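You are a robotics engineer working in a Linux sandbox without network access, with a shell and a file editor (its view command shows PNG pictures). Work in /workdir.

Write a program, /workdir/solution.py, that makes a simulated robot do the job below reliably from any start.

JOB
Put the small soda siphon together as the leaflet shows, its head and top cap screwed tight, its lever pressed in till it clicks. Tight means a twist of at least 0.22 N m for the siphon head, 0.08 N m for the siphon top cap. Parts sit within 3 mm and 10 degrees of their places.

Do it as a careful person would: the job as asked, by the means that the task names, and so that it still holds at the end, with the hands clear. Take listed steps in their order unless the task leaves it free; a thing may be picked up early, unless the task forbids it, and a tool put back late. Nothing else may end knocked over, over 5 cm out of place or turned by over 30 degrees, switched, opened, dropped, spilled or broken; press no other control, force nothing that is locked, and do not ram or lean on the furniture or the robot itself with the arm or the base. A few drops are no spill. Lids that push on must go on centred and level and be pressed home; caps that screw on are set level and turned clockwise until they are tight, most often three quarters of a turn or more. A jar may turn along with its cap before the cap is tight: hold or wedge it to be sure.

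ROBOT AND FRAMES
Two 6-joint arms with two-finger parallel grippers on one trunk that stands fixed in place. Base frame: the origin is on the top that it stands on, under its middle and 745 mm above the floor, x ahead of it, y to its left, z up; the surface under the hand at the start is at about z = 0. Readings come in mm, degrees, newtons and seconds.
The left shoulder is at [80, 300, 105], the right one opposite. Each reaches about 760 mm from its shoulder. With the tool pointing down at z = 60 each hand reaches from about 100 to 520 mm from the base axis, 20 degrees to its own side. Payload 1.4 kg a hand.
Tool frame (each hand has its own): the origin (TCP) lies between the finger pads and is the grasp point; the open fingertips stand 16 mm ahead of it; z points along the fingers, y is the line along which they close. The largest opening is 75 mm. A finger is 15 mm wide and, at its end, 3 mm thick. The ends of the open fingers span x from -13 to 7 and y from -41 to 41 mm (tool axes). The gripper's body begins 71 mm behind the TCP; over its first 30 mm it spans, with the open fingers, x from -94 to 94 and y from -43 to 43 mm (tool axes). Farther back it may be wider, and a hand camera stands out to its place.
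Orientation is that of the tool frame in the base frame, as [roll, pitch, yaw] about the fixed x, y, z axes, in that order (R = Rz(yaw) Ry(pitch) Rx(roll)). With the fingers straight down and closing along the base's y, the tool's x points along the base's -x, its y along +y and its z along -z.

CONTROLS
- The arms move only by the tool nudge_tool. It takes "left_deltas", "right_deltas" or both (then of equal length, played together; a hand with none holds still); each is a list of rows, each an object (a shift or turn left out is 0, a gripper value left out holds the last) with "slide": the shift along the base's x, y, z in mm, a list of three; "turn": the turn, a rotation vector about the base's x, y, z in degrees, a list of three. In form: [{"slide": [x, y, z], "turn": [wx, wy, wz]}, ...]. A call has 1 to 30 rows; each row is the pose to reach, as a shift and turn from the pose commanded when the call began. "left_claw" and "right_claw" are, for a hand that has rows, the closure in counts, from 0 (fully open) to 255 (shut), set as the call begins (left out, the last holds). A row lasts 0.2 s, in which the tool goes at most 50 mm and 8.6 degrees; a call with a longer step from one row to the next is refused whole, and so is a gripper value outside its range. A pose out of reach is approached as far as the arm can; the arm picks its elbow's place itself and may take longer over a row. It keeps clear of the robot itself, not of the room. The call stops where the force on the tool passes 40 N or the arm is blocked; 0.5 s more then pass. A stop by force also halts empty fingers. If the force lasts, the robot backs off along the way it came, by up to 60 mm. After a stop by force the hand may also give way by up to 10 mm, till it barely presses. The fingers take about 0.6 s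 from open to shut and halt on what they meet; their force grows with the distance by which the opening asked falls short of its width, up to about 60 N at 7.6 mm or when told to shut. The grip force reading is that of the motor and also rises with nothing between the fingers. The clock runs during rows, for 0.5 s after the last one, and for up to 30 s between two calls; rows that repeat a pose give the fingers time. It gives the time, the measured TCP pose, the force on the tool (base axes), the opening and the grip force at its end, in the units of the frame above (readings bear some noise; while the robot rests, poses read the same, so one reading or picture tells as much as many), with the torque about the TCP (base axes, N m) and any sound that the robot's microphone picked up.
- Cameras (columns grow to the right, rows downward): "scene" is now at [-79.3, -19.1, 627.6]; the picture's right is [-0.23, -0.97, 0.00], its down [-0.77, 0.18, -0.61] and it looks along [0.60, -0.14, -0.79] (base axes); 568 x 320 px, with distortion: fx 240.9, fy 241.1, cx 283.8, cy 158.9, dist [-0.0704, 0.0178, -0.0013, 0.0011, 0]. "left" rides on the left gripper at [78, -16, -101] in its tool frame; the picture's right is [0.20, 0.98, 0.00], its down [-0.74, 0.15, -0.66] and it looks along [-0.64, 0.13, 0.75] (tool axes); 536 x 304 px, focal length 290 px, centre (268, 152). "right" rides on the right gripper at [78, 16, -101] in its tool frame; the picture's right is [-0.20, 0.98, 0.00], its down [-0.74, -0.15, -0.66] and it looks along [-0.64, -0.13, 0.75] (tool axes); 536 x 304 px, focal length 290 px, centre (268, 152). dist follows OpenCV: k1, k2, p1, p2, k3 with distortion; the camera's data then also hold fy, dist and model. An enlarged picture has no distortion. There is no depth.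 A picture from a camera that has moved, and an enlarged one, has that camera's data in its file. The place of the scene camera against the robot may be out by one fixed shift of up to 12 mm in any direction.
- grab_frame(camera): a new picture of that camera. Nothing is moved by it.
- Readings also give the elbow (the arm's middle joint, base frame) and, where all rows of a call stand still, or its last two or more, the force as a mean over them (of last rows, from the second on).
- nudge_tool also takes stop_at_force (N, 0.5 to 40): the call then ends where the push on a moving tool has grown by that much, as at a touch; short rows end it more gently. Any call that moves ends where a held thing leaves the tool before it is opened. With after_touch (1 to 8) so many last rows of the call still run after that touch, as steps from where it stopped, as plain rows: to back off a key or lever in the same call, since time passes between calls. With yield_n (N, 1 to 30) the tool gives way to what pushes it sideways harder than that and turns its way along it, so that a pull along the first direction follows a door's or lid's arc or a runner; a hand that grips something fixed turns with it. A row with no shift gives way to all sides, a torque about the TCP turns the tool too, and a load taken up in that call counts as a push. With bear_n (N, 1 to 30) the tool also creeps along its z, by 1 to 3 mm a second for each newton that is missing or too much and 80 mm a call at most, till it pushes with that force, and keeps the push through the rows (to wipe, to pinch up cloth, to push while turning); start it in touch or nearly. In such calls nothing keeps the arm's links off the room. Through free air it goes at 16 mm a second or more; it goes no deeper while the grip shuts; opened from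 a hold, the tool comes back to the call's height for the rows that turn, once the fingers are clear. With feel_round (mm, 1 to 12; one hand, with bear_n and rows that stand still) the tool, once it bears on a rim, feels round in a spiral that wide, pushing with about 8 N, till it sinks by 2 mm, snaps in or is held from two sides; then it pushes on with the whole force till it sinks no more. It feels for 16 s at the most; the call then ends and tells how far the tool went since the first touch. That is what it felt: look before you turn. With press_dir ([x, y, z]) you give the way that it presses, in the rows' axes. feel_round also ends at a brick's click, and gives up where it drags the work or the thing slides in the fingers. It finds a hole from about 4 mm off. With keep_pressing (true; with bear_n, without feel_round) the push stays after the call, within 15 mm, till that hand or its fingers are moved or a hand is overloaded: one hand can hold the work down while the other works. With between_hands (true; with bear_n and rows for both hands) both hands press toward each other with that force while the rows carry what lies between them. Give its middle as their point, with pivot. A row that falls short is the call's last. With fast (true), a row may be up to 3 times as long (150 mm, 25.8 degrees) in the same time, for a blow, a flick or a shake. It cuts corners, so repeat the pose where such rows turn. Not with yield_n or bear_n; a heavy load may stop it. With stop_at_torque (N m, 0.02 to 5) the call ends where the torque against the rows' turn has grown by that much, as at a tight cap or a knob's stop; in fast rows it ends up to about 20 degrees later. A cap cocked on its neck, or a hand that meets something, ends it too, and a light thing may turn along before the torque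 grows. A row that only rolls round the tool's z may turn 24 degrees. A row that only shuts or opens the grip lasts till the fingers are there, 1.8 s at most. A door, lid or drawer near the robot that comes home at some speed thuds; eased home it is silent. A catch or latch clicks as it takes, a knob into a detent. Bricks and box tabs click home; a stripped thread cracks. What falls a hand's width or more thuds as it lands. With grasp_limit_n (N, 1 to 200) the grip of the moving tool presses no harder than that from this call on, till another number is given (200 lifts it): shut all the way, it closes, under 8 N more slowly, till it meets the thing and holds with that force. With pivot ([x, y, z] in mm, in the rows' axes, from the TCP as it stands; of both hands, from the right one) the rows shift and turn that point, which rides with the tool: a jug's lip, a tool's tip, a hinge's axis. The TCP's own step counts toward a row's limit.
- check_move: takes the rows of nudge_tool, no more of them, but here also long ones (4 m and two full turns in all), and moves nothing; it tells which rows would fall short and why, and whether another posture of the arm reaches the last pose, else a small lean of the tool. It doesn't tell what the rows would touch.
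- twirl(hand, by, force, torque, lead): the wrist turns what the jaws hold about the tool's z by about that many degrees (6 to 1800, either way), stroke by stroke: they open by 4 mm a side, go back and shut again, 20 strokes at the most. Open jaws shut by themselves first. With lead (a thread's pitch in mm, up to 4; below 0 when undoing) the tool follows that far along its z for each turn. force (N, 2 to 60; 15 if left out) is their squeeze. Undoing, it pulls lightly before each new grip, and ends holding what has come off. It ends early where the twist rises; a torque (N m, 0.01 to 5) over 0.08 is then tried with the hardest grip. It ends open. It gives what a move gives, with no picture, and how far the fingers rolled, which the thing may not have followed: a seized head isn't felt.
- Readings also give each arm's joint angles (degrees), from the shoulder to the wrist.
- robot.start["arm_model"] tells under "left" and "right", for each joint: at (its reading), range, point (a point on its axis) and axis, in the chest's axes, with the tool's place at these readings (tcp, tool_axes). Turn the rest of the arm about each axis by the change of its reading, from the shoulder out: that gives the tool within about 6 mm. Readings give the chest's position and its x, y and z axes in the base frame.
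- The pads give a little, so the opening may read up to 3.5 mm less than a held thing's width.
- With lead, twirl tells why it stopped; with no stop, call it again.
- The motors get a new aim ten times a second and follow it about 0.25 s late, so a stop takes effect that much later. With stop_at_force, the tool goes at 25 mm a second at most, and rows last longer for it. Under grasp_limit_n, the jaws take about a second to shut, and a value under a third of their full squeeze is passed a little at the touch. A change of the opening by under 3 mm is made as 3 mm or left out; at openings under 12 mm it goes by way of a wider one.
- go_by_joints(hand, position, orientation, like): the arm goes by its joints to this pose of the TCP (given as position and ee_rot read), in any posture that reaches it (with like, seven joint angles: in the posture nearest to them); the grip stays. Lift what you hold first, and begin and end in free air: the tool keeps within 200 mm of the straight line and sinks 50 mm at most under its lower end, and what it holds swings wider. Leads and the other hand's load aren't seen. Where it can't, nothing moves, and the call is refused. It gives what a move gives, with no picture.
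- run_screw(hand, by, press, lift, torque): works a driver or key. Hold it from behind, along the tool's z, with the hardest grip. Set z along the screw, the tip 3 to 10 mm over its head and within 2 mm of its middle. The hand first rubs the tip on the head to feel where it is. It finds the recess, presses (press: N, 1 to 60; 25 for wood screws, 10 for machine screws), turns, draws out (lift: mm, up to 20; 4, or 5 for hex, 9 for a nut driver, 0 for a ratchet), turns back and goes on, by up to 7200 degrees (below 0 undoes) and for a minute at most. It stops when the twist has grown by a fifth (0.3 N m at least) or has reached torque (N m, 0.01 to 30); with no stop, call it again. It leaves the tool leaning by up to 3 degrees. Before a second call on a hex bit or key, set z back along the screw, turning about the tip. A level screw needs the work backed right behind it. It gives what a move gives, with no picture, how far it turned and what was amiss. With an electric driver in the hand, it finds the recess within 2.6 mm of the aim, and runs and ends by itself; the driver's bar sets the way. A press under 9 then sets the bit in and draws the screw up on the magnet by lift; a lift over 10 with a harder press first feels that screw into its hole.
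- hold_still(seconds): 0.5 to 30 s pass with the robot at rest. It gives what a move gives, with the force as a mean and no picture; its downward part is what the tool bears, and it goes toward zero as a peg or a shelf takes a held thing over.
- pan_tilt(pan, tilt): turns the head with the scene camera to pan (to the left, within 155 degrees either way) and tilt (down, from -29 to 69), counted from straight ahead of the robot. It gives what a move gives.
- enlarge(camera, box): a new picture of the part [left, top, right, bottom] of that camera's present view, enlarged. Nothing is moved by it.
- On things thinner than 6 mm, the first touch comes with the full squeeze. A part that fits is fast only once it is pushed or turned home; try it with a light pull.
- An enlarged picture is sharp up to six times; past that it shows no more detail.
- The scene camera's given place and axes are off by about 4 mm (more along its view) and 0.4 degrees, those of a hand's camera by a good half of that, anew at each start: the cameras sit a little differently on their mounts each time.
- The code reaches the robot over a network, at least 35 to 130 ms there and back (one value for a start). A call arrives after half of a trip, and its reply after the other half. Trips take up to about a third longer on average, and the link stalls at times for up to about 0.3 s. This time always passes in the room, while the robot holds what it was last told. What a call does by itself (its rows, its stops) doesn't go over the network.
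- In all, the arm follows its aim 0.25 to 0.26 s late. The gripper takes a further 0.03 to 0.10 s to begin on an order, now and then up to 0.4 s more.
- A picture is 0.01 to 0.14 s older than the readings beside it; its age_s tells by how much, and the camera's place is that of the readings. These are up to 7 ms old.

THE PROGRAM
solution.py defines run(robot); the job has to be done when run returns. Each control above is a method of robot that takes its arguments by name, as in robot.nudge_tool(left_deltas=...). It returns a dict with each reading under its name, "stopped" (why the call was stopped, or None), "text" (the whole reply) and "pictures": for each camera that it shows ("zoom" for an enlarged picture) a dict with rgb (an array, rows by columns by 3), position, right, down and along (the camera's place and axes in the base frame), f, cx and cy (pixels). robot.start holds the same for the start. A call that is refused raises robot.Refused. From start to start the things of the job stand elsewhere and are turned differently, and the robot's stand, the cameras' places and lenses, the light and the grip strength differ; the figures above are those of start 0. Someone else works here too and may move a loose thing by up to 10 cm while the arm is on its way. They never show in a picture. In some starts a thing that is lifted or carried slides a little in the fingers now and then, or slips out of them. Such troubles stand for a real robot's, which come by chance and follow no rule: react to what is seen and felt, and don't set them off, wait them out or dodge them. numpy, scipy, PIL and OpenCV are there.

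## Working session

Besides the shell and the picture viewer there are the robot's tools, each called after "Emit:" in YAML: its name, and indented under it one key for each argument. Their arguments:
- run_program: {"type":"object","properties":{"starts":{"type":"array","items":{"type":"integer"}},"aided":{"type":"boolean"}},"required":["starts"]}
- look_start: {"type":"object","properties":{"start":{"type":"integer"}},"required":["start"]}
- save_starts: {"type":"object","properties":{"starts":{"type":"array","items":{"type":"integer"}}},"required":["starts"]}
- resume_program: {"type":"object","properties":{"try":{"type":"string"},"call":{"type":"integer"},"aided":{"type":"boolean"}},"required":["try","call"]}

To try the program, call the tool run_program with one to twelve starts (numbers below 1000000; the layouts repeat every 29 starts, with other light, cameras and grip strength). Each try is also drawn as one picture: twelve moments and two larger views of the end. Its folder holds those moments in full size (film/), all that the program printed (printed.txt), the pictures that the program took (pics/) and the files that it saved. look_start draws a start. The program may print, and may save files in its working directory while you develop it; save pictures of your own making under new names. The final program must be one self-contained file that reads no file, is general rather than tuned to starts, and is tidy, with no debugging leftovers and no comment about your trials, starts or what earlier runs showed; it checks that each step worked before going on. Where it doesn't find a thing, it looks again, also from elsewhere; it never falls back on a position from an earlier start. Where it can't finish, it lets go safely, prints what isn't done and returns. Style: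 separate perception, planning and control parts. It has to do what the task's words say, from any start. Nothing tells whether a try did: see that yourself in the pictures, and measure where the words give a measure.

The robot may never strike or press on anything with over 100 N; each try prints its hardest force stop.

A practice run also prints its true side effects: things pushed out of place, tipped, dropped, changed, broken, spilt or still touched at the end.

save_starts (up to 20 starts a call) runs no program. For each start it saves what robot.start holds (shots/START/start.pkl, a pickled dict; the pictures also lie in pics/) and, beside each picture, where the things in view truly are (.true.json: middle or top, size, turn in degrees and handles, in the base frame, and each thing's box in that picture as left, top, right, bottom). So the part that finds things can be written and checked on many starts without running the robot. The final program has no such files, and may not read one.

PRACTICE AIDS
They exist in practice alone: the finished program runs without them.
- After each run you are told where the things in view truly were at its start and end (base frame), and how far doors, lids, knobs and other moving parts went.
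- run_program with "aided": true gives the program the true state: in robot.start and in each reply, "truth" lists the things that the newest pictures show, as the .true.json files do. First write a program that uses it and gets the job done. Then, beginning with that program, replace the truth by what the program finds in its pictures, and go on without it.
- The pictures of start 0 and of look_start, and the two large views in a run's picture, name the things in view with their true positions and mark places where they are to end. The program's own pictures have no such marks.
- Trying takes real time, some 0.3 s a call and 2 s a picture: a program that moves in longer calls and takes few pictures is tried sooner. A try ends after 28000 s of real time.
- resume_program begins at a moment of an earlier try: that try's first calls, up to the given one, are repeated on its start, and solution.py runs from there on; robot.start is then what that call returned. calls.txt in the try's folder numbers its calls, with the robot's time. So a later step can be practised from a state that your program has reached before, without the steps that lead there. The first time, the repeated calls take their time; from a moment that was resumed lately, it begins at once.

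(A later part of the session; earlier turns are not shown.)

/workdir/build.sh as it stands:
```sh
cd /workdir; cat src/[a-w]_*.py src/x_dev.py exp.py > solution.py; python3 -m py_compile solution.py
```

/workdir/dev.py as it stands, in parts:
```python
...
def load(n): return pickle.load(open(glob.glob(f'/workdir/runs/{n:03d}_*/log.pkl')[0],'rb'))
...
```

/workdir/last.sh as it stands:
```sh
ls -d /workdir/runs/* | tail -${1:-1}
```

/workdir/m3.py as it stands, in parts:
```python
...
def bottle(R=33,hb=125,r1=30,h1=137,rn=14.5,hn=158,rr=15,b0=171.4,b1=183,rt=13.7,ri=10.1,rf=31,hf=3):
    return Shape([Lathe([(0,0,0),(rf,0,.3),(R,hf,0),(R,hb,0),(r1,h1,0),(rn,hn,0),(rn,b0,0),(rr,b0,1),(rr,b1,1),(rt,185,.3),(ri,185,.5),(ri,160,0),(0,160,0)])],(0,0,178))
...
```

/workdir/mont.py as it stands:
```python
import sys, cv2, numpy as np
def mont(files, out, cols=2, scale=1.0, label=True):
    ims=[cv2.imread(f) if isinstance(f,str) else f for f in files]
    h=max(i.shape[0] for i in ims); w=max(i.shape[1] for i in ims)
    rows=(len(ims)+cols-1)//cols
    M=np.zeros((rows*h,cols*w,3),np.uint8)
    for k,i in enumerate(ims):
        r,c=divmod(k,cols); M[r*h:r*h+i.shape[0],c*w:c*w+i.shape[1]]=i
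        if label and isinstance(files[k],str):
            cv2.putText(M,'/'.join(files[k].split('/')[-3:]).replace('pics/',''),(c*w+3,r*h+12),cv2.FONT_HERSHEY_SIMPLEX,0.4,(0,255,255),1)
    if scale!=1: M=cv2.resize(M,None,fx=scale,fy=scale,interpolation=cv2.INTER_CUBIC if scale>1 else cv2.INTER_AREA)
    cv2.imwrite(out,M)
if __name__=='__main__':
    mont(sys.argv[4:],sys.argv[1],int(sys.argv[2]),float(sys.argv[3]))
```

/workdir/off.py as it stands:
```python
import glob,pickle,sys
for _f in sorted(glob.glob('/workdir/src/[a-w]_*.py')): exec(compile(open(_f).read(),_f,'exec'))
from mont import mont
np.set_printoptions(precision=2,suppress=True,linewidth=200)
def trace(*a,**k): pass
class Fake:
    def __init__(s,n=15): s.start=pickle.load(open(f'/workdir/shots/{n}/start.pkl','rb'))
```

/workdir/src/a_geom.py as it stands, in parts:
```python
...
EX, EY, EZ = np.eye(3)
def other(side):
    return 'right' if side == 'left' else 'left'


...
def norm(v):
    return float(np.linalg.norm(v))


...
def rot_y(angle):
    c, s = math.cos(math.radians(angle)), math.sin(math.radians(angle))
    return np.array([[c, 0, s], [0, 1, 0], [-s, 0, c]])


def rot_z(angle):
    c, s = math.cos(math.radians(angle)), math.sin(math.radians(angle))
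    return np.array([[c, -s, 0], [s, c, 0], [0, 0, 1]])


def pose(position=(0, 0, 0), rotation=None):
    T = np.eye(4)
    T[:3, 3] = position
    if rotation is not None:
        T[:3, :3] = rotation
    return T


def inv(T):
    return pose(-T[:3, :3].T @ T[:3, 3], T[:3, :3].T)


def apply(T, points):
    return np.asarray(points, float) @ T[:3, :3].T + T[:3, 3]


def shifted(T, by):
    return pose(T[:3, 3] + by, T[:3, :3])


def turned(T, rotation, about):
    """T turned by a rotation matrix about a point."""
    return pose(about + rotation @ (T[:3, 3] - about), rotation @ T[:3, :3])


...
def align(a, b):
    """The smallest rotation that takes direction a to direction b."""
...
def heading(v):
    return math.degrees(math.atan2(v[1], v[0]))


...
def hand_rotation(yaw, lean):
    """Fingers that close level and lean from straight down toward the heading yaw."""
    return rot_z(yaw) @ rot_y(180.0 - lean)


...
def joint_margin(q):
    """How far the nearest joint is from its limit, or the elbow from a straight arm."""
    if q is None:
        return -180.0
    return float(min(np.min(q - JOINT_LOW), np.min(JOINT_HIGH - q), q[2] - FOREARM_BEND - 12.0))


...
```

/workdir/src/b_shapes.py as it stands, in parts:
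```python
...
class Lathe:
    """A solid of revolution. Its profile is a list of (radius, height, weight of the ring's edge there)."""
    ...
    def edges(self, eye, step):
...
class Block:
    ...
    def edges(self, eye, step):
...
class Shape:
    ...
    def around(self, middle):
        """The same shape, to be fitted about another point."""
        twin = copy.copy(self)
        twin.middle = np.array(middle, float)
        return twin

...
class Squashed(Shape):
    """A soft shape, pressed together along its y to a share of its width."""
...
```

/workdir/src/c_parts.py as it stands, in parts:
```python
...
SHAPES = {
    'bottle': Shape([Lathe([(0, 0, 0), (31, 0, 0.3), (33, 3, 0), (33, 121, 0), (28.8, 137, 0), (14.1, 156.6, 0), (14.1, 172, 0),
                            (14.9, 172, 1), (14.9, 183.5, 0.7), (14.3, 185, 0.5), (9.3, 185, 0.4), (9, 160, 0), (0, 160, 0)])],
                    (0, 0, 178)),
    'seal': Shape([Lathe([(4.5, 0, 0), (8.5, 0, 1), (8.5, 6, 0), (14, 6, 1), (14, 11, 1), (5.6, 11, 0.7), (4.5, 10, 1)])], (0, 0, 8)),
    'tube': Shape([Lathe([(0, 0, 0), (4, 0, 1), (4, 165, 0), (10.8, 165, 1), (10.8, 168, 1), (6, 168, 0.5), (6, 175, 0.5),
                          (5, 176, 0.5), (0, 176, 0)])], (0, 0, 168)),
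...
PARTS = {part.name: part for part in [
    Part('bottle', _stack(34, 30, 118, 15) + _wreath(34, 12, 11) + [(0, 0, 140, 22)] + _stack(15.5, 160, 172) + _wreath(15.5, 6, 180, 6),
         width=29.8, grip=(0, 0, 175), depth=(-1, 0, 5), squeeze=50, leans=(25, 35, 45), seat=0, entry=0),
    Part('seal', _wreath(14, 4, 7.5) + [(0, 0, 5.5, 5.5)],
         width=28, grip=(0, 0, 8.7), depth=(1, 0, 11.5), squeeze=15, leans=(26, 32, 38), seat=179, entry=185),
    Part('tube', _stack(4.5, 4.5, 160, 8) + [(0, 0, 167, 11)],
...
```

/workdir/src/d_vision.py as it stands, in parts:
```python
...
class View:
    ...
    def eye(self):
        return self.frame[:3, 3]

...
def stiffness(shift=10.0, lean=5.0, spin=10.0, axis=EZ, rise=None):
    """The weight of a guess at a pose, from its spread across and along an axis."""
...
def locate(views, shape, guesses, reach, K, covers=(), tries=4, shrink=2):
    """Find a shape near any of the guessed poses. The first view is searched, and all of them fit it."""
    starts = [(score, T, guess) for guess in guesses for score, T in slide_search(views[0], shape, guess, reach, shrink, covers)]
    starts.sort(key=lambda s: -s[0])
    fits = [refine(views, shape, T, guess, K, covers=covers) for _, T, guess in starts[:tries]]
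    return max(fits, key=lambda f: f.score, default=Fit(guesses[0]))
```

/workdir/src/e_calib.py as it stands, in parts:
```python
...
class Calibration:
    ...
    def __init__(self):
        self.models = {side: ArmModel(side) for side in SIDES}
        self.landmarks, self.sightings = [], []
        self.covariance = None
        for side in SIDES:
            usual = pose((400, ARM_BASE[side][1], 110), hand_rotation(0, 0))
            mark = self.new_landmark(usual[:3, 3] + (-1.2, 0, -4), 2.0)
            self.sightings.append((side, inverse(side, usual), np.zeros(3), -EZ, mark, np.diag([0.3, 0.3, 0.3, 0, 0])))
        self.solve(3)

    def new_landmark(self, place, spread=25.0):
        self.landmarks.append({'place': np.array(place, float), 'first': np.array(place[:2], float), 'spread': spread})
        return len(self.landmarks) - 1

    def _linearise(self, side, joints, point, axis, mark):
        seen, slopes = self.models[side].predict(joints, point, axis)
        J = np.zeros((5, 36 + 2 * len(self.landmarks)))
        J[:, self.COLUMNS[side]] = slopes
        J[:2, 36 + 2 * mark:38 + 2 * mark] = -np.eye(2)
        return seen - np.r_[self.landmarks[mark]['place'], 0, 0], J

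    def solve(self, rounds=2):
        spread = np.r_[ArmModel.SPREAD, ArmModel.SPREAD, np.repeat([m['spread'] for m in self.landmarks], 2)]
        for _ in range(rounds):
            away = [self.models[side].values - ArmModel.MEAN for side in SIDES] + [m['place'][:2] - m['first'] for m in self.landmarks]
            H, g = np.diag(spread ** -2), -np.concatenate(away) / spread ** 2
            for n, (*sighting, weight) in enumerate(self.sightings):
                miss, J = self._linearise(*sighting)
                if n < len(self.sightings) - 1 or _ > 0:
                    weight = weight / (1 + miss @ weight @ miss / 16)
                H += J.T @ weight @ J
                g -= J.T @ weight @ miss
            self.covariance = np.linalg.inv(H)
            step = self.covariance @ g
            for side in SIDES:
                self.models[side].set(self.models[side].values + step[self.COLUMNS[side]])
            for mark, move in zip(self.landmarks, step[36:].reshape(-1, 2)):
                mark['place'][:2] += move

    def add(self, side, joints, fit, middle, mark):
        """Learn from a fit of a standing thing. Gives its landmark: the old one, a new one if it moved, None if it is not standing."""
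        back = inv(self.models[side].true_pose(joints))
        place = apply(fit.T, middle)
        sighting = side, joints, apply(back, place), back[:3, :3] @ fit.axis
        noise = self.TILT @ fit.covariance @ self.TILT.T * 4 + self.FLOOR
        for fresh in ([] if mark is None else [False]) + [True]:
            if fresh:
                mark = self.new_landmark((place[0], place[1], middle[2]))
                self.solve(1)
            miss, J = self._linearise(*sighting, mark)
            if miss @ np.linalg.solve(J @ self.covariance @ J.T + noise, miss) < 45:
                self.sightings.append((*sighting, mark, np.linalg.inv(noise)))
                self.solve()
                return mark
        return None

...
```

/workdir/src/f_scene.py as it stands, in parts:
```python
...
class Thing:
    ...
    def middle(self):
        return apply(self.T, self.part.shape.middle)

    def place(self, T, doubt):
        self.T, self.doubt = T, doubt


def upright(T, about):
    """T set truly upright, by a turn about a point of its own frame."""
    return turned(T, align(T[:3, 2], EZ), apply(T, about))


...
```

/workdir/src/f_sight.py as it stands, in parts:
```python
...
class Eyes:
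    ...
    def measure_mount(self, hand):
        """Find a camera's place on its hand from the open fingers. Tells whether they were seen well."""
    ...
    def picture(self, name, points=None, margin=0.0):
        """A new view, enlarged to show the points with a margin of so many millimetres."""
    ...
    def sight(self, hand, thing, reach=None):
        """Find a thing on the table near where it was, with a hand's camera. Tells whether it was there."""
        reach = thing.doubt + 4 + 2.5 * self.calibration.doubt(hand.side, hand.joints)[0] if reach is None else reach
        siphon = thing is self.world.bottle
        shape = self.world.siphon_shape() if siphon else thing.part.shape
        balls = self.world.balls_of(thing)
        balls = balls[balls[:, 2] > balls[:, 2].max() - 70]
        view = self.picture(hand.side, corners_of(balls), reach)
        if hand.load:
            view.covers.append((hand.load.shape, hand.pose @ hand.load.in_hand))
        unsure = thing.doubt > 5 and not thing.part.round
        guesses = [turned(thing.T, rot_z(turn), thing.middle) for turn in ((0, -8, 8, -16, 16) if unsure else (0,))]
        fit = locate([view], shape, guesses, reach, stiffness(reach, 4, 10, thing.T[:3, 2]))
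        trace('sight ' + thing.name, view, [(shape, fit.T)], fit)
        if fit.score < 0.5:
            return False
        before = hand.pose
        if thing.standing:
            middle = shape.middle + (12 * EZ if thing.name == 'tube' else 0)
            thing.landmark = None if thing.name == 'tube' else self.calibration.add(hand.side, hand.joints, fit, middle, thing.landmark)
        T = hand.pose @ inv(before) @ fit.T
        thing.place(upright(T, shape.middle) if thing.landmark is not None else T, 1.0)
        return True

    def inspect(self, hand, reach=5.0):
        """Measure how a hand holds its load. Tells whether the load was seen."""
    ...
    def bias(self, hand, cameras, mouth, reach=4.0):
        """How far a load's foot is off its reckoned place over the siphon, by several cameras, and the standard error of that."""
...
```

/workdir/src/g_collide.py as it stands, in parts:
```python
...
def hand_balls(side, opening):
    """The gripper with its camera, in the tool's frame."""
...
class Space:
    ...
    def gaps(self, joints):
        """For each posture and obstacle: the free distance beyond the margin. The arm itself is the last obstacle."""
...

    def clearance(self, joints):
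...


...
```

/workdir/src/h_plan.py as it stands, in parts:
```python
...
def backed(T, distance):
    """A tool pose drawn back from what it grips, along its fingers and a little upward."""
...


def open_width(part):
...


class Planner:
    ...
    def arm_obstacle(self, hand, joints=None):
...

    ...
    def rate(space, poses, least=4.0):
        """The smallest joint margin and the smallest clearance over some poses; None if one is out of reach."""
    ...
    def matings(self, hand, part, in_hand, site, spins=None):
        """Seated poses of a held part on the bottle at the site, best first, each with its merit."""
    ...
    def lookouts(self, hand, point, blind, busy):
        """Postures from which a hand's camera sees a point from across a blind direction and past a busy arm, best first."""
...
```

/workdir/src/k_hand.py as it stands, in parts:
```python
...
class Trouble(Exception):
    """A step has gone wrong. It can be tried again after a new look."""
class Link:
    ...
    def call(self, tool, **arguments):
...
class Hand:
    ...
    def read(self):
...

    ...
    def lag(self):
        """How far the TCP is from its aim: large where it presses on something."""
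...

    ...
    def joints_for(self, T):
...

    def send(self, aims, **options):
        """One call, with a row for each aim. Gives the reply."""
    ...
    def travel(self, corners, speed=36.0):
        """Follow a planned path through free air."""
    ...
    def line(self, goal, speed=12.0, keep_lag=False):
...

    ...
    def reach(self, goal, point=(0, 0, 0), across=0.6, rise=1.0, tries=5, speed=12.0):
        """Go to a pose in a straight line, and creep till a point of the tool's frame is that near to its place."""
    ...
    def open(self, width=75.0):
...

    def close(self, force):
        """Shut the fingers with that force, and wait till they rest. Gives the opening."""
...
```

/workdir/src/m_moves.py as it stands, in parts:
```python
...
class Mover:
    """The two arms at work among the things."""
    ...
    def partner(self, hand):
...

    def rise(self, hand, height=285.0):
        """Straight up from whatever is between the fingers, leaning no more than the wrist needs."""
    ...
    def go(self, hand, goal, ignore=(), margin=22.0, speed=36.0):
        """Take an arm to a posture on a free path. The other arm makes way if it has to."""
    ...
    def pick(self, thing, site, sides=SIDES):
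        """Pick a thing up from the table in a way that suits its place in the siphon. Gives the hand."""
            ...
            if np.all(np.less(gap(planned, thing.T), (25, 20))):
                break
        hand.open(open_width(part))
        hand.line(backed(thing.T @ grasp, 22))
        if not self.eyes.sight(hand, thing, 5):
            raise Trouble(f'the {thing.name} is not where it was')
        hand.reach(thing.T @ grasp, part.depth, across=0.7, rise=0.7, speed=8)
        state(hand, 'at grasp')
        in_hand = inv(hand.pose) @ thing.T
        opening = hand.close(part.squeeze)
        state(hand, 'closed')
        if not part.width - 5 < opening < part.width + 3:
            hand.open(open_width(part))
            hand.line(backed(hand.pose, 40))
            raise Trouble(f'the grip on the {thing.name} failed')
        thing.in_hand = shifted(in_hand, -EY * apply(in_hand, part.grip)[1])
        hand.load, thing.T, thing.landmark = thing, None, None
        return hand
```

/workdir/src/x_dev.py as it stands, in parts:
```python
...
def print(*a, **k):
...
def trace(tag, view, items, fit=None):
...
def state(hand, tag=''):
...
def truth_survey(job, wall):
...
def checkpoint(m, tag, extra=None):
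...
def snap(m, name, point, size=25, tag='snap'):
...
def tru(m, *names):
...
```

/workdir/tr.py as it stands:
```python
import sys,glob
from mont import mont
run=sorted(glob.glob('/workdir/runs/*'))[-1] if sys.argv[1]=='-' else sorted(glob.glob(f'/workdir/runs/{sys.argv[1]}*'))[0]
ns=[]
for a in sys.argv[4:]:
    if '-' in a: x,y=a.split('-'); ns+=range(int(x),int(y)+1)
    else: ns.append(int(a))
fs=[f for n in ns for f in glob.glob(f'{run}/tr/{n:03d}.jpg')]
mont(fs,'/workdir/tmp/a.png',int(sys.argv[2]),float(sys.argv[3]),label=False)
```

Emit:
resume_program:
  try: "013_start15"
  call: 97
  aided: true

```text
start 15: the program ran to its end; ended at 165 s after 78 calls; force stops 0; side effects: none; picture: runs/014_start15/film.png
truly, at the start (base frame, mm): small siphon bottle middle [478.0, -17.0, 93.0], turned -20.0 degrees; neck seal middle [219.0, 100.0, 6.0], turned -179.0 degrees; dip tube middle [407.0, 160.0, 100.0], turned -113.0 degrees; valve plunger middle [174.0, -135.0, 19.0], turned 61.0 degrees; siphon head middle [132.0, 83.0, 15.0], turned 166.0 degrees; siphon lever middle [349.0, -91.0, 7.0], turned 28.0 degrees; siphon top cap middle [517.0, -291.0, 14.0], turned -64.0 degrees; tube stand middle [407.0, 160.0, 25.0], turned -113.0 degrees; siphon leaflet middle [599.0, 345.0, 133.0], turned -90.0 degrees; bicarbonate box middle [655.0, -570.0, 85.0], turned -100.0 degrees
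truly, at the end (base frame, mm): small siphon bottle middle [294.0, -20.0, 93.0], turned -17.0 degrees; neck seal middle [294.0, -21.0, 185.0], turned -177.0 degrees; dip tube middle [294.0, -21.0, 113.0], turned -139.0 degrees; valve plunger middle [174.0, -135.0, 19.0], turned 61.0 degrees; siphon head middle [132.0, 83.0, 15.0], turned 166.0 degrees; siphon lever middle [349.0, -91.0, 7.0], turned 28.0 degrees; siphon top cap middle [517.0, -291.0, 14.0], turned -64.0 degrees; tube stand middle [406.0, 160.0, 25.0], turned -113.0 degrees
```

```bash
cd /workdir && cat $(sh last.sh)/out.txt | cut -c1-330 | tail -72; python3 tr.py - 4 0.48 1-24
```

```text
  # 2 sight tube 0.60 n118 [404.23 158.97  10.96] axis [0.29 0.56]
at grasp t111.7 left p [397.98 164.1  191.02] lag [ 0.1  -0.12 -1.9 ] F [1.2 0.3 1. ] M [0.01 0.06 0.02] w 33.9 0.0 None {}
closed t114.5 left p [398.45 163.52 192.8 ] lag [ 0.7  -0.32 -0.1 ] F [ 0.6 -0.2  1.2] M [ 0.    0.04 -0.04] w 10.9 21.9 None {}
lifted t116.8 left p [398.   163.38 251.37] lag [-0.45 -0.1  -1.42] F [-1.6  0.5 -1.5] M [-0.01 -0.05  0.  ] w 10.6 21.8 None {}
[[ -0.43   0.25  -0.87 151.9 ]
 [  0.5    0.87  -0.     0.01]
 [  0.75  -0.43  -0.5   97.01]
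 [  0.     0.     0.     1.  ]]
  # 3 inspect tube 0.67 n138 [404.2  159.84  69.98] axis [-1.73  0.97]
[[ -0.46   0.26  -0.85 153.98]
 [  0.5    0.87  -0.01   1.8 ]
 [  0.73  -0.43  -0.53  96.15]
 [  0.     0.     0.     1.  ]]
11 (np.float64(44.71142584539313), array([ 23.04, -10.98, 104.24,  52.8 , -53.5 , -46.91]))
  # 4 sight bottle 0.76 n137 [290.51 -20.74  -0.56] axis [ 0.55 -0.37]
  # 5 compare right 0.80 0.75 n59 [294.47 -22.34 197.37] axis [ 0.76 -0.03]
     bias right [ 0.6  -0.46 -3.03] sight [ 0.1   0.99 -0.13] move [ 0.39 -0.48  0.5 ] sd [0.25 0.16 0.46]
  # 6 compare scene 0.72 0.92 n78 [298.09 -20.9  205.38] axis [-0.32 -1.07]
     bias scene [-1.59  0.47 -1.34] sight [ 0.64 -0.04 -0.77] move [6.54 0.92 6.39] sd [0.5  0.31 0.42]
[ 0.61  0.31 -3.05] 0.3893617732978318
z196 t138.4 left p [293.78 -22.22 377.95] lag [-1.19 -0.34 -0.03] F [-3.3  5.3 -9.9] M [-0.14 -0.08 -0.04] w 10.6 22.1 None {}
  # 7 compare right 0.76 0.69 n60 [294.92 -21.92 195.62] axis [ 0.84 -0.05]
     bias right [ 0.06 -0.16 -1.16] sight [ 0.11  0.99 -0.13] move [0.04 0.28 0.  ] sd [0.2  0.16 0.45]
  # 8 compare scene 0.73 0.92 n91 [300.09 -21.91 201.09] axis [-0.67 -0.83]
     bias scene [-1.27 -0.14 -1.07] sight [ 0.65 -0.04 -0.76] move [ 0.81 -0.15 -0.99] sd [0.5  0.3  0.43]
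[-0.01 -0.24 -1.3 ] 0.35288611502798023 d [  0.62   0.56 200.72]
z193 t143.0 left p [293.2  -22.03 376.43] lag [ 0.69 -0.59 -1.81] F [ 0.2  0.2 -2. ] M [-0.07  0.    0.01] w 10.6 21.4 None {}
  # 9 compare right 0.76 0.69 n67 [293.76 -22.46 192.  ] axis [0.96 0.15]
     bias right [-0.52 -0.36 -3.25] sight [ 0.11  0.99 -0.13] move [ 0.1  -0.08  0.  ] sd [0.2  0.16 0.36]
  # 10 compare scene 0.73 0.92 n93 [298.79 -21.83 198.41] axis [-0.68 -0.73]
     bias scene [-2.2   0.29 -1.89] sight [ 0.65 -0.04 -0.76] move [ 0.33  0.04 -0.36] sd [0.48 0.3  0.42]
[-0.5   0.16 -3.22] 0.35697715351544224 d [ -0.56   0.56 197.28]
CHECKPOINT tube2 call 147
z189 t147.9 left p [293.71 -23.01 372.34] lag [ 0.49  0.22 -1.43] F [ 3.2 -4.2  8.7] M [0.13 0.06 0.06] w 10.6 22.3 None {}
[ -1.07   0.81 193.19]
  # 11 z189
z186 t148.8 left p [294.11 -22.77 369.57] lag [-0.09 -0.26 -1.22] F [ 1.1 -2.6  3.4] M [0.03 0.03 0.03] w 10.6 21.9 None {}
[ -0.55   1.17 190.42]
  # 12 z186
z183 t149.7 left p [294.16 -22.98 366.77] lag [ 0.13 -0.35 -1.01] F [ 2.7 -3.7  6. ] M [0.08 0.05 0.03] w 10.6 22.0 None {}
[ -0.39   0.61 187.62]
  # 13 z183
z178 t150.7 left p [294.48 -23.15 360.69] lag [ 0.16 -0.73 -2.09] F [ 3.  -3.8  7.2] M [0.13 0.07 0.03] w 10.6 21.9 None {}
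[ -0.4    1.   181.55]
  # 14 z178
z170 t151.7 left p [293.75 -23.35 352.71] lag [-0.69 -1.   -2.07] F [ 1.1 -1.7  3.1] M [ 0.05  0.02 -0.02] w 10.6 21.6 None {}
[ -1.12   0.81 173.57]
  # 15 z170
z150 t153.2 left p [293.25 -22.98 333.45] lag [-0.07  0.19 -1.32] F [ 1.6 -2.1  3.7] M [0.07 0.01 0.06] w 10.6 21.5 None {}
[ -1.63   1.19 154.31]
  # 16 z150
z120 t154.8 left p [293.78 -22.75 303.22] lag [ 0.21  0.22 -1.56] F [ 1.8 -1.5  3.5] M [0.07 0.04 0.02] w 10.6 21.6 None {}
[ -0.87   1.19 124.07]
  # 17 z120
z90 t156.4 left p [294.2  -22.96 272.96] lag [-0.   -0.45 -1.82] F [ 2.  -2.9  2.6] M [0.05 0.06 0.  ] w 10.6 21.6 None {}
[-0.67  1.19 93.81]
  # 18 z90
z60 t158.1 left p [293.88 -22.7  243.17] lag [ 0.58  0.48 -1.6 ] F [ 1.3 -2.3  3. ] M [0.05 0.02 0.04] w 10.6 22.3 None {}
[-1.01  1.47 64.03]
  # 19 z60
z35 t159.5 left p [293.66 -22.56 219.71] lag [-0.77 -0.21 -0.08] F [ 1.1 -1.9  2.5] M [ 0.02  0.02 -0.08] w 10.6 22.2 None {}
[-0.86  1.49 40.56]
  # 20 z35
z26 t160.8 left p [293.56 -22.53 211.81] lag [-0.01  0.43  1.02] F [ 1.  -1.4  1.3] M [0.06 0.1  0.  ] w 10.6 22.4 None {}
[-0.73  1.3  32.66]
  # 21 z26
relax t161.6 left p [293.66 -21.47 211.25] lag [ 0.03  0.96 -0.6 ] F [-0.7  0.6 -2.8] M [-0.06 -0.06  0.  ] w 10.6 21.4 None {}
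  # 22 snap
TRUTH {'name': 'dip tube', 'centre': [294.0, -21.0, 113.0], 'size': [22.0, 22.0, 176.0], 'yaw': -139.0, 'tilt': 0, 'foot_top_z': [25.0, 201.0]}
TRUTH {'name': 'neck seal', 'centre': [294.0, -21.0, 185.0], 'size': [28.0, 28.0, 11.0], 'yaw': -177.0, 'tilt': 0, 'foot_top_z': [179.0, 190.0]}
TRUTH {'name': 'small siphon bottle', 'centre': [294.0, -20.0, 93.0], 'size': [66.0, 66.0, 185.0], 'yaw': -17.0, 'tilt': 0, 'foot_top_z': [0.0, 185.0]}
CHECKPOINT tube3 call 175
```

View /workdir/tmp/a.png

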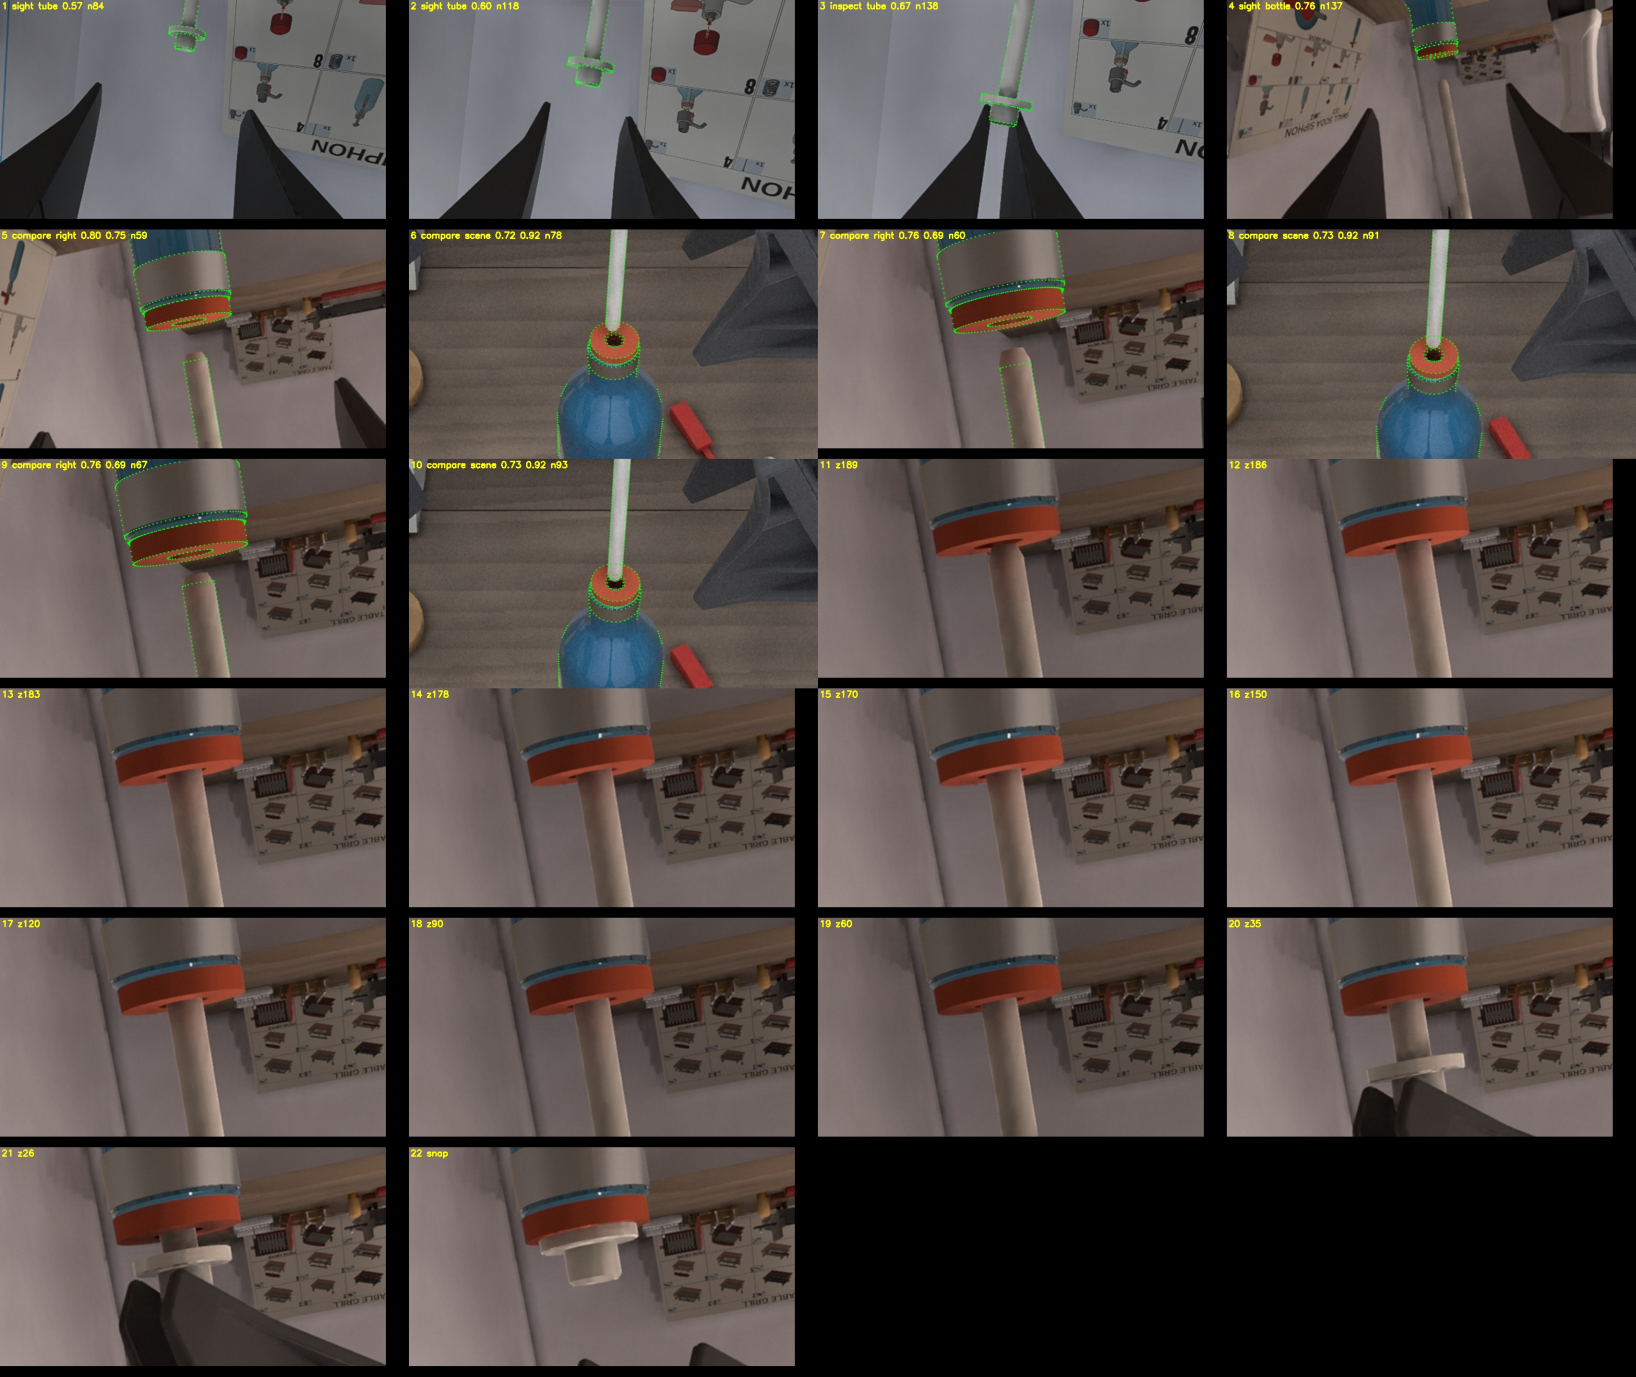

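```bash
cd /workdir && python3 - <<'EOF'
p='/workdir/src/e_calib.py'; s=open(p).read()
s=s.replace("mark = self.new_landmark(usual[:3, 3] + (-1.2, 0, -4), 2.0)","mark = self.new_landmark(usual[:2, 3] + (-1.2, 0), 2.0)")
s=s.replace("np.zeros(3), -EZ, mark, np.diag","np.zeros(3), -EZ, usual[2, 3] - 4, mark, np.diag")
s=s.replace("self.landmarks.append({'place': np.array(place, float), 'first': np.array(place[:2], float), 'spread': spread})","self.landmarks.append({'place': np.array(place[:2], float), 'first': np.array(place[:2], float), 'spread': spread})")
s=s.replace("def _linearise(self, side, joints, point, axis, mark):","def _linearise(self, side, joints, point, axis, height, mark):")
s=s.replace("np.r_[self.landmarks[mark]['place'], 0, 0]","np.r_[self.landmarks[mark]['place'], height, 0, 0]")
s=s.replace("m['place'][:2] - m['first']","m['place'] - m['first']").replace("mark['place'][:2] += move","mark['place'] += move")
s=s.replace("back[:3, :3] @ fit.axis\n","back[:3, :3] @ fit.axis, middle[2]\n").replace("self.new_landmark((place[0], place[1], middle[2]))","self.new_landmark(place)")
open(p,'w').write(s)
p='/workdir/src/c_parts.py'; s=open(p).read()
s=s.replace("Lathe([(0, 0, 0), (4, 0, 1), (4, 165, 0)","Lathe([(0, 0, 0), (2.8, 0, 1), (4, 4, 0), (4, 165, 0)")
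open(p,'w').write(s)
p='/workdir/src/f_sight.py'; s=open(p).read()
s=s.replace("stiffness(reach, 4, 10, thing.T[:3, 2])","stiffness(reach, 4, 10)")
open(p,'w').write(s)
EOF
cat > t2.py <<'EOF'
from off import *
S=SHAPES['head']
pts=np.vstack([e[0] for eye in ((500,0,0),(0,500,0),(0,0,500),(-300,300,-200),(300,300,200)) for s in S.solids for e in s.edges(np.array(eye,float),0.5)])
for tilt in (90,103.6):
    for roll in range(60,100,2):
        R=rot_y(tilt)@rot_z(roll); z=pts@R[2]
        body=np.hypot(pts[:,0],pts[:,1])<20.5
        print(tilt,roll,z[body].min().round(1),z[~body].min().round(1))
EOF
python3 t2.py | awk '{d=$3-$4; if (d<2.5&&d>-2.5) print}'; python3 - <<'EOF'
import json,glob
for n in range(20):
    for f in sorted(glob.glob(f'/workdir/shots/{n}/pics/*scene*.true.json')):
        T=json.load(open(f)); T=T if isinstance(T,list) else T.get('things',T)
        for t in T:
            if t['name']=='siphon head': print(n,{k:v for k,v in t.items() if k not in('name',)})
EOF
```

```text
90 72 -20.0 -21.1
90 74 -20.0 -19.2
103.6 68 -26.5 -27.4
103.6 70 -26.5 -25.6
0 {'centre': [396.0, -142.0, 13.0], 'size': [79.0, 40.0, 59.0], 'yaw': -134.0, 'tilt': 104, 'foot_top_z': [-26.0, 52.0], 'box': [279, 147, 301, 169]}
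1 {'centre': [404.0, 478.0, 13.0], 'size': [79.0, 40.0, 59.0], 'yaw': 156.0, 'tilt': 104, 'foot_top_z': [-26.0, 52.0]}
2 {'centre': [233.0, 130.0, 13.0], 'size': [79.0, 40.0, 59.0], 'yaw': 17.0, 'tilt': 104, 'foot_top_z': [-26.0, 52.0], 'box': [248, 144, 269, 169]}
3 {'centre': [199.0, 248.0, 13.0], 'size': [79.0, 40.0, 59.0], 'yaw': -7.0, 'tilt': 104, 'foot_top_z': [-26.0, 52.0], 'box': [129, 207, 157, 240]}
4 {'centre': [170.0, 158.0, 13.0], 'size': [79.0, 40.0, 59.0], 'yaw': 104.0, 'tilt': 104, 'foot_top_z': [-26.0, 52.0], 'box': [233, 217, 259, 240]}
5 {'centre': [530.0, 236.0, 13.0], 'size': [79.0, 40.0, 59.0], 'yaw': 139.0, 'tilt': 104, 'foot_top_z': [-26.0, 52.0], 'box': [266, 118, 286, 132]}
6 {'centre': [393.0, 83.0, 15.0], 'size': [79.0, 40.0, 59.0], 'yaw': -18.0, 'tilt': 89, 'foot_top_z': [-16.0, 45.0], 'box': [195, 144, 220, 173]}
7 {'centre': [240.0, 308.0, 13.0], 'size': [79.0, 40.0, 59.0], 'yaw': 0.0, 'tilt': 104, 'foot_top_z': [-26.0, 52.0], 'box': [187, 117, 214, 149]}
9 {'centre': [357.0, 441.0, 13.0], 'size': [79.0, 40.0, 59.0], 'yaw': -47.0, 'tilt': 104, 'foot_top_z': [-26.0, 52.0], 'box': [207, 136, 222, 156]}
10 {'centre': [241.0, 282.0, 13.0], 'size': [79.0, 40.0, 59.0], 'yaw': 96.0, 'tilt': 104, 'foot_top_z': [-26.0, 52.0], 'box': [158, 186, 187, 207]}
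11 {'centre': [339.0, -9.0, 13.0], 'size': [79.0, 40.0, 59.0], 'yaw': -18.0, 'tilt': 104, 'foot_top_z': [-26.0, 52.0], 'box': [368, 170, 398, 197]}
12 {'centre': [607.0, 422.0, 13.0], 'size': [79.0, 40.0, 59.0], 'yaw': -70.0, 'tilt': 104, 'foot_top_z': [-26.0, 52.0], 'box': [269, 91, 288, 109]}
13 {'centre': [275.0, 354.0, 13.0], 'size': [79.0, 40.0, 59.0], 'yaw': 107.0, 'tilt': 104, 'foot_top_z': [-26.0, 52.0], 'box': [149, 197, 181, 220]}
14 {'centre': [214.0, 116.0, 13.0], 'size': [79.0, 40.0, 59.0], 'yaw': -120.0, 'tilt': 104, 'foot_top_z': [-26.0, 52.0], 'box': [242, 189, 270, 217]}
15 {'centre': [132.0, 83.0, 15.0], 'size': [79.0, 40.0, 59.0], 'yaw': 166.0, 'tilt': 89, 'foot_top_z': [-16.0, 45.0], 'box': [218, 229, 246, 258]}
16 {'centre': [387.0, 112.0, 13.0], 'size': [79.0, 40.0, 59.0], 'yaw': -23.0, 'tilt': 104, 'foot_top_z': [-26.0, 52.0], 'box': [347, 142, 374, 163]}
17 {'centre': [427.0, 51.0, 13.0], 'size': [79.0, 40.0, 59.0], 'yaw': -64.0, 'tilt': 104, 'foot_top_z': [-26.0, 52.0], 'box': [275, 100, 304, 123]}
18 {'centre': [483.0, 372.0, 13.0], 'size': [79.0, 40.0, 59.0], 'yaw': -150.0, 'tilt': 104, 'foot_top_z': [-26.0, 52.0], 'box': [218, 119, 236, 134]}
19 {'centre': [538.0, 408.0, 13.0], 'size': [79.0, 40.0, 59.0], 'yaw': -111.0, 'tilt': 104, 'foot_top_z': [-26.0, 52.0], 'box': [214, 77, 227, 96]}
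```

```bash
cd /workdir && python3 - <<'EOF'
p='/workdir/src/m_moves.py'; s=open(p).read()
a=s.index("        in_hand = inv(hand.pose) @ thing.T\n        opening")
s=s[:a]+'''        in_hand = inv(hand.pose) @ thing.T
        if part.name == 'seal':
            hand.open(24.5)
            hand.send([hand.aim])
            opening = hand.opening
            in_hand = in_hand @ pose(rotation=rot_z(heading(in_hand[1, :3]) - 90))
            thing.shape = Squashed(part.shape, opening / part.width)
        else:
            opening = hand.close(part.squeeze)
        state(hand, 'closed')
        if not part.width - 5 < opening < part.width + 3:
            hand.open(open_width(part))
            hand.line(backed(hand.pose, 40))
            raise Trouble(f'the grip on the {thing.name} failed')
        thing.in_hand = shifted(in_hand, -EY * apply(in_hand, part.grip)[1])
        hand.load, thing.T, thing.landmark = thing, None, None
        hand.line(shifted(hand.pose, EZ * (60 if part.name == 'tube' else 25)), speed=8)
        state(hand, 'lifted')
        self.eyes.inspect(hand)
        return hand


class Mating:
    """A held part on its way into the siphon: heights are those of its foot."""

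    def __init__(self, mover, hand, seat):
        self.mover, self.hand, self.thing, self.part, self.rotation = mover, hand, hand.load, hand.load.part, seat[:3, :3]
        self.bottle, self.eyes = mover.world.bottle, mover.eyes
        self.bias = np.zeros(3)

    def tool(self, height):
        return pose(self.bottle.T[:3, 3] + height * EZ - self.bias, self.rotation) @ inv(self.thing.in_hand)

    @property
    def foot(self):
        return (self.hand.pose @ self.thing.in_hand)[:3, 3] + self.bias - self.bottle.T[:3, 3]

    def hover(self, height, across=0.5):
        self.hand.reach(self.tool(height), self.thing.in_hand[:3, 3], across=across)

    def measure(self, cameras, reach=4.0):
        self.bias, error = self.eyes.bias(self.hand, cameras, self.part.entry, reach)
        print('  foot', self.foot, 'bias', self.bias, 'error', error)
        return error

    def straighten(self):
        """Put the measured offset of a long part's foot down to a slant in the fingers."""
        T = self.hand.pose @ self.thing.in_hand
        grip = apply(T, self.part.grip)
        self.thing.in_hand = inv(self.hand.pose) @ turned(T, align(T[:3, 3] - grip, T[:3, 3] + self.bias - grip), grip)
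        self.bias = self.bias * EZ
'''
open(p,'w').write(s)
p='/workdir/src/c_parts.py'; s=open(p).read()
s=s.replace("width=28, grip=(0, 0, 8.7), depth=(1, 0, 11.5)","width=28, grip=(0, 0, 9.2), depth=(2, 0, 12.5)")
s+='''

RESTS = {name: [np.eye(4)] for name in PARTS}
RESTS['head'] = [pose((0, 0, height), rot_y(tilt) @ rot_z(sign * roll)) for tilt, roll, height in ((103.6, 69, 26.5), (89.5, 73, 20))
                 for sign in (1, -1)]
'''
open(p,'w').write(s)
p='/workdir/src/h_plan.py'; s=open(p).read()
s+='''
    def holds(self, hand, site, busy):
        """Tool poses that hold the bottle by its body, clear of a busy arm and of the spout's sweep, best first."""
        space = self.space(hand, hand_balls(hand.side, 75), ('bottle',), other_arm=False, table=-8)
        space.obstacles += [(busy, 0)]
        found = []
        for yaw in range(-180, 180, 10):
            rotation = hand_rotation(yaw, 90)
            tool = pose((site[0], site[1], 114) - rotation @ (0, 0, 9), rotation)
            rating = self.rate(space, [tool, shifted(tool, -45 * tool[:3, 2] + 6 * EZ)])
            if rating and rating[1] > 5:
                found.append((min(rating[0], 15) + min(space.gaps(space.model.joints_for(tool))[0, -2], 40) / 2, tool))
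        return sorted(found, key=lambda option: -option[0])

    def sector(self, hand, tool, centre, space):
        """How far a tool pose can be turned about the upright through a centre, as the longest run (from, to) of turns, clockwise."""
        turns = np.arange(180, -181, -5)
        joints = [space.model.joints_for(turned(tool, rot_z(turn), centre)) for turn in turns]
        free = np.array([joint_margin(q) > 4 and space.clearance(q)[0] > 6 for q in joints])
        labels, count = ndimage.label(free)
        if not count:
            return 0, 0
        run = turns[labels == 1 + np.argmax(np.bincount(labels)[1:])]
        return run[0], run[-1]
'''
open(p,'w').write(s)
EOF
cat >> src/x_dev.py <<'EOF'
def find_head(m):
    th = m.world.things['head']; c = th.T[:3, 3] + (0, 0, 13); S = th.part.shape.around((19.5, 0, 29.5))
    v = m.eyes.picture('scene', [c - 40 * EY, c + 40 * EY, c + 40 * EX, c - 40 * EX], 15)
    G = []
    for R in RESTS['head']:
        for yaw in range(0, 360, 15):
            T = pose(rotation=rot_z(yaw)) @ R; T[:2, 3] += (c - apply(T, S.middle))[:2]; G.append(T)
    f = locate([v], S, G, 20, stiffness(15, 1, 15), tries=8); trace('head', v, [(S, f.T)], f)
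    mid = apply(f.T, S.middle); T = shifted(f.T, c - mid); th.place(T, 6)
def start_job(robot, wall):
    m = Mover(robot)
    for h in m.hands.values(): m.rise(h); print(m.eyes.measure_mount(h), m.eyes.mounts[h.side][:3,3])
    for h in m.hands.values(): h.travel([h.joints, np.array([(55 if h.side=='left' else 0),-25,90,55,0,0.])])
    truth_survey(m, wall); m.link.call('pan_tilt',pan=0,tilt=55); m.eyes.picture('scene'); find_head(m)
    return m
def move_bottle(m, site):
    b=m.world.bottle
    real=m.planner.matings; m.planner.matings=lambda h,p,*a: [(0,None)] if p.name=='bottle' else real(h,p,*a)
    h=m.pick(b,site); del m.planner.matings
    B=h.pose@b.in_hand
    goal=pose(site+EZ*25,upright(B,(0,0,0))[:3,:3])
    h.line(goal@inv(b.in_hand),speed=20); state(h,'carried'); m.eyes.inspect(h)
    for z in (8,4,2):
        h.line(pose(site+EZ*z,goal[:3,:3])@inv(b.in_hand),speed=6,keep_lag=z<8); state(h,f'z{z}')
    h.line(h.pose); state(h,'relaxed')
    b.place(upright(h.pose@b.in_hand,(0,0,0)),2); b.T[2,3]=0
    h.open(55); h.line(backed(h.pose,35)); m.eyes.sight(h,b); print(b.T)
def present(m, h, spins=None):
    w=m.world; b=w.bottle; th=h.load; part=th.part
    M=Mating(m,h,m.planner.matings(h,part,th.in_hand,b.T[:3,3],spins)[0][1])
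    m.go(h,h.joints_for(M.tool(part.entry+14)),ignore=('stand',) if part.name=='tube' else ())
    m.eyes.inspect(h)
    if part.name!='tube': m.eyes.sight(h,b)
    o=m.partner(h); P=b.T[:3,3]+EZ*(part.entry+3)
    L=m.planner.lookouts(o,P,0 if part.name=='tube' else heading(h.pose[:3,2]),m.planner.arm_obstacle(h,np.array([h.joints_for(M.tool(z)) for z in np.linspace(part.entry+14,part.seat,4)]))); print(len(L),L[0])
    o.open(75); m.go(o,L[0][1]); m.eyes.sight(o,b)
    M.cams=[o.side,'scene'] if part.name=='tube' else [h.side,o.side]
    M.hover(part.entry+8)
    if part.name=='tube': M.measure(M.cams,12); M.straighten(); M.hover(part.entry+6)
    M.measure(M.cams); M.hover(part.entry+2.5,.3); M.measure(M.cams)
    if norm(M.foot[:2])>.5: M.hover(part.entry+2,.3)
    return M
def lower(m, M, heights, look=True):
    h=M.hand; P=m.world.bottle.T[:3,3]+EZ*M.part.entry
    for z in heights:
        h.line(M.tool(z),keep_lag=True); state(h,f'z{z}'); print('   foot',M.foot)
        if look: snap(m,other(h.side),P,24,f'z{z}')
        if h.lag[2]>7: break
def let_go(m, M, width=None):
    h=M.hand; th=M.thing
    h.line(h.pose); h.open(width or open_width(M.part)); th.shape=th.part.shape; h.line(backed(h.pose,30))
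    m.world.fitted[th.name]=pose((0,0,M.part.seat),m.world.bottle.T[:3,:3].T@M.rotation)
    m.eyes.sight(h,m.world.bottle,5); tru(m,th.name,'bottle')
EOF
cat > exp.py <<'EOF'
def run(robot):
    m=start_job(robot,[-1,0,0,660]); w=m.world; b=w.bottle; site=np.array([300,-10,0.])
    move_bottle(m,site)
    M=present(m,m.pick(w.things['seal'],b.T[:3,3])); lower(m,M,(184,182)); let_go(m,M)
    M=present(m,m.pick(w.things['tube'],b.T[:3,3])); lower(m,M,(186,180,26),False); let_go(m,M)
    checkpoint(m,'a')
    M=present(m,m.pick(w.things['head'],b.T[:3,3]))
    checkpoint(m,'b',M)
    lower(m,M,(197,193,190,187,184,181,178,175,172,169))
    tru(m,'head')
    checkpoint(m,'c',M)
EOF
sh build.sh
```

```text
(no output)
```

Emit:
run_program:
  starts: [15]
  aided: true

```text
start 15: the program crashed; ended at 89 s after 87 calls; force stops 0; side effects: none; picture: runs/015_start15/film.png
truly, at the start (base frame, mm): small siphon bottle middle [478.0, -17.0, 93.0], turned -20.0 degrees; neck seal middle [219.0, 100.0, 6.0], turned -179.0 degrees; dip tube middle [407.0, 160.0, 100.0], turned -113.0 degrees; valve plunger middle [174.0, -135.0, 19.0], turned 61.0 degrees; siphon head middle [132.0, 83.0, 15.0], turned 166.0 degrees; siphon lever middle [349.0, -91.0, 7.0], turned 28.0 degrees; siphon top cap middle [517.0, -291.0, 14.0], turned -64.0 degrees; tube stand middle [407.0, 160.0, 25.0], turned -113.0 degrees; siphon leaflet middle [599.0, 345.0, 133.0], turned -90.0 degrees; bicarbonate box middle [655.0, -570.0, 85.0], turned -100.0 degrees
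truly, at the end (base frame, mm): small siphon bottle middle [293.0, -18.0, 93.0], turned -15.0 degrees; neck seal middle [292.0, -17.0, 185.0], turned 158.0 degrees; dip tube middle [407.0, 160.0, 100.0], turned -113.0 degrees; valve plunger middle [174.0, -135.0, 19.0], turned 61.0 degrees; siphon head middle [132.0, 83.0, 15.0], turned 166.0 degrees; siphon lever middle [349.0, -91.0, 7.0], turned 28.0 degrees; siphon top cap middle [517.0, -291.0, 14.0], turned -64.0 degrees; tube stand middle [407.0, 160.0, 25.0], turned -113.0 degrees; siphon leaflet middle [599.0, 345.0, 133.0], turned -90.0 degrees
Traceback (most recent call last):
  File "solution.py", line 1755, in run
    M=present(m,m.pick(w.things['tube'],b.T[:3,3])); lower(m,M,(186,180,26),False); let_go(m,M)
                ~~~~~~^^^^^^^^^^^^^^^^^^^^^^^^^^^^
  File "solution.py", line 1564, in pick
    raise Trouble(f'the {thing.name} is not where it was')
<run_path>.Trouble: the tube is not where it was
```

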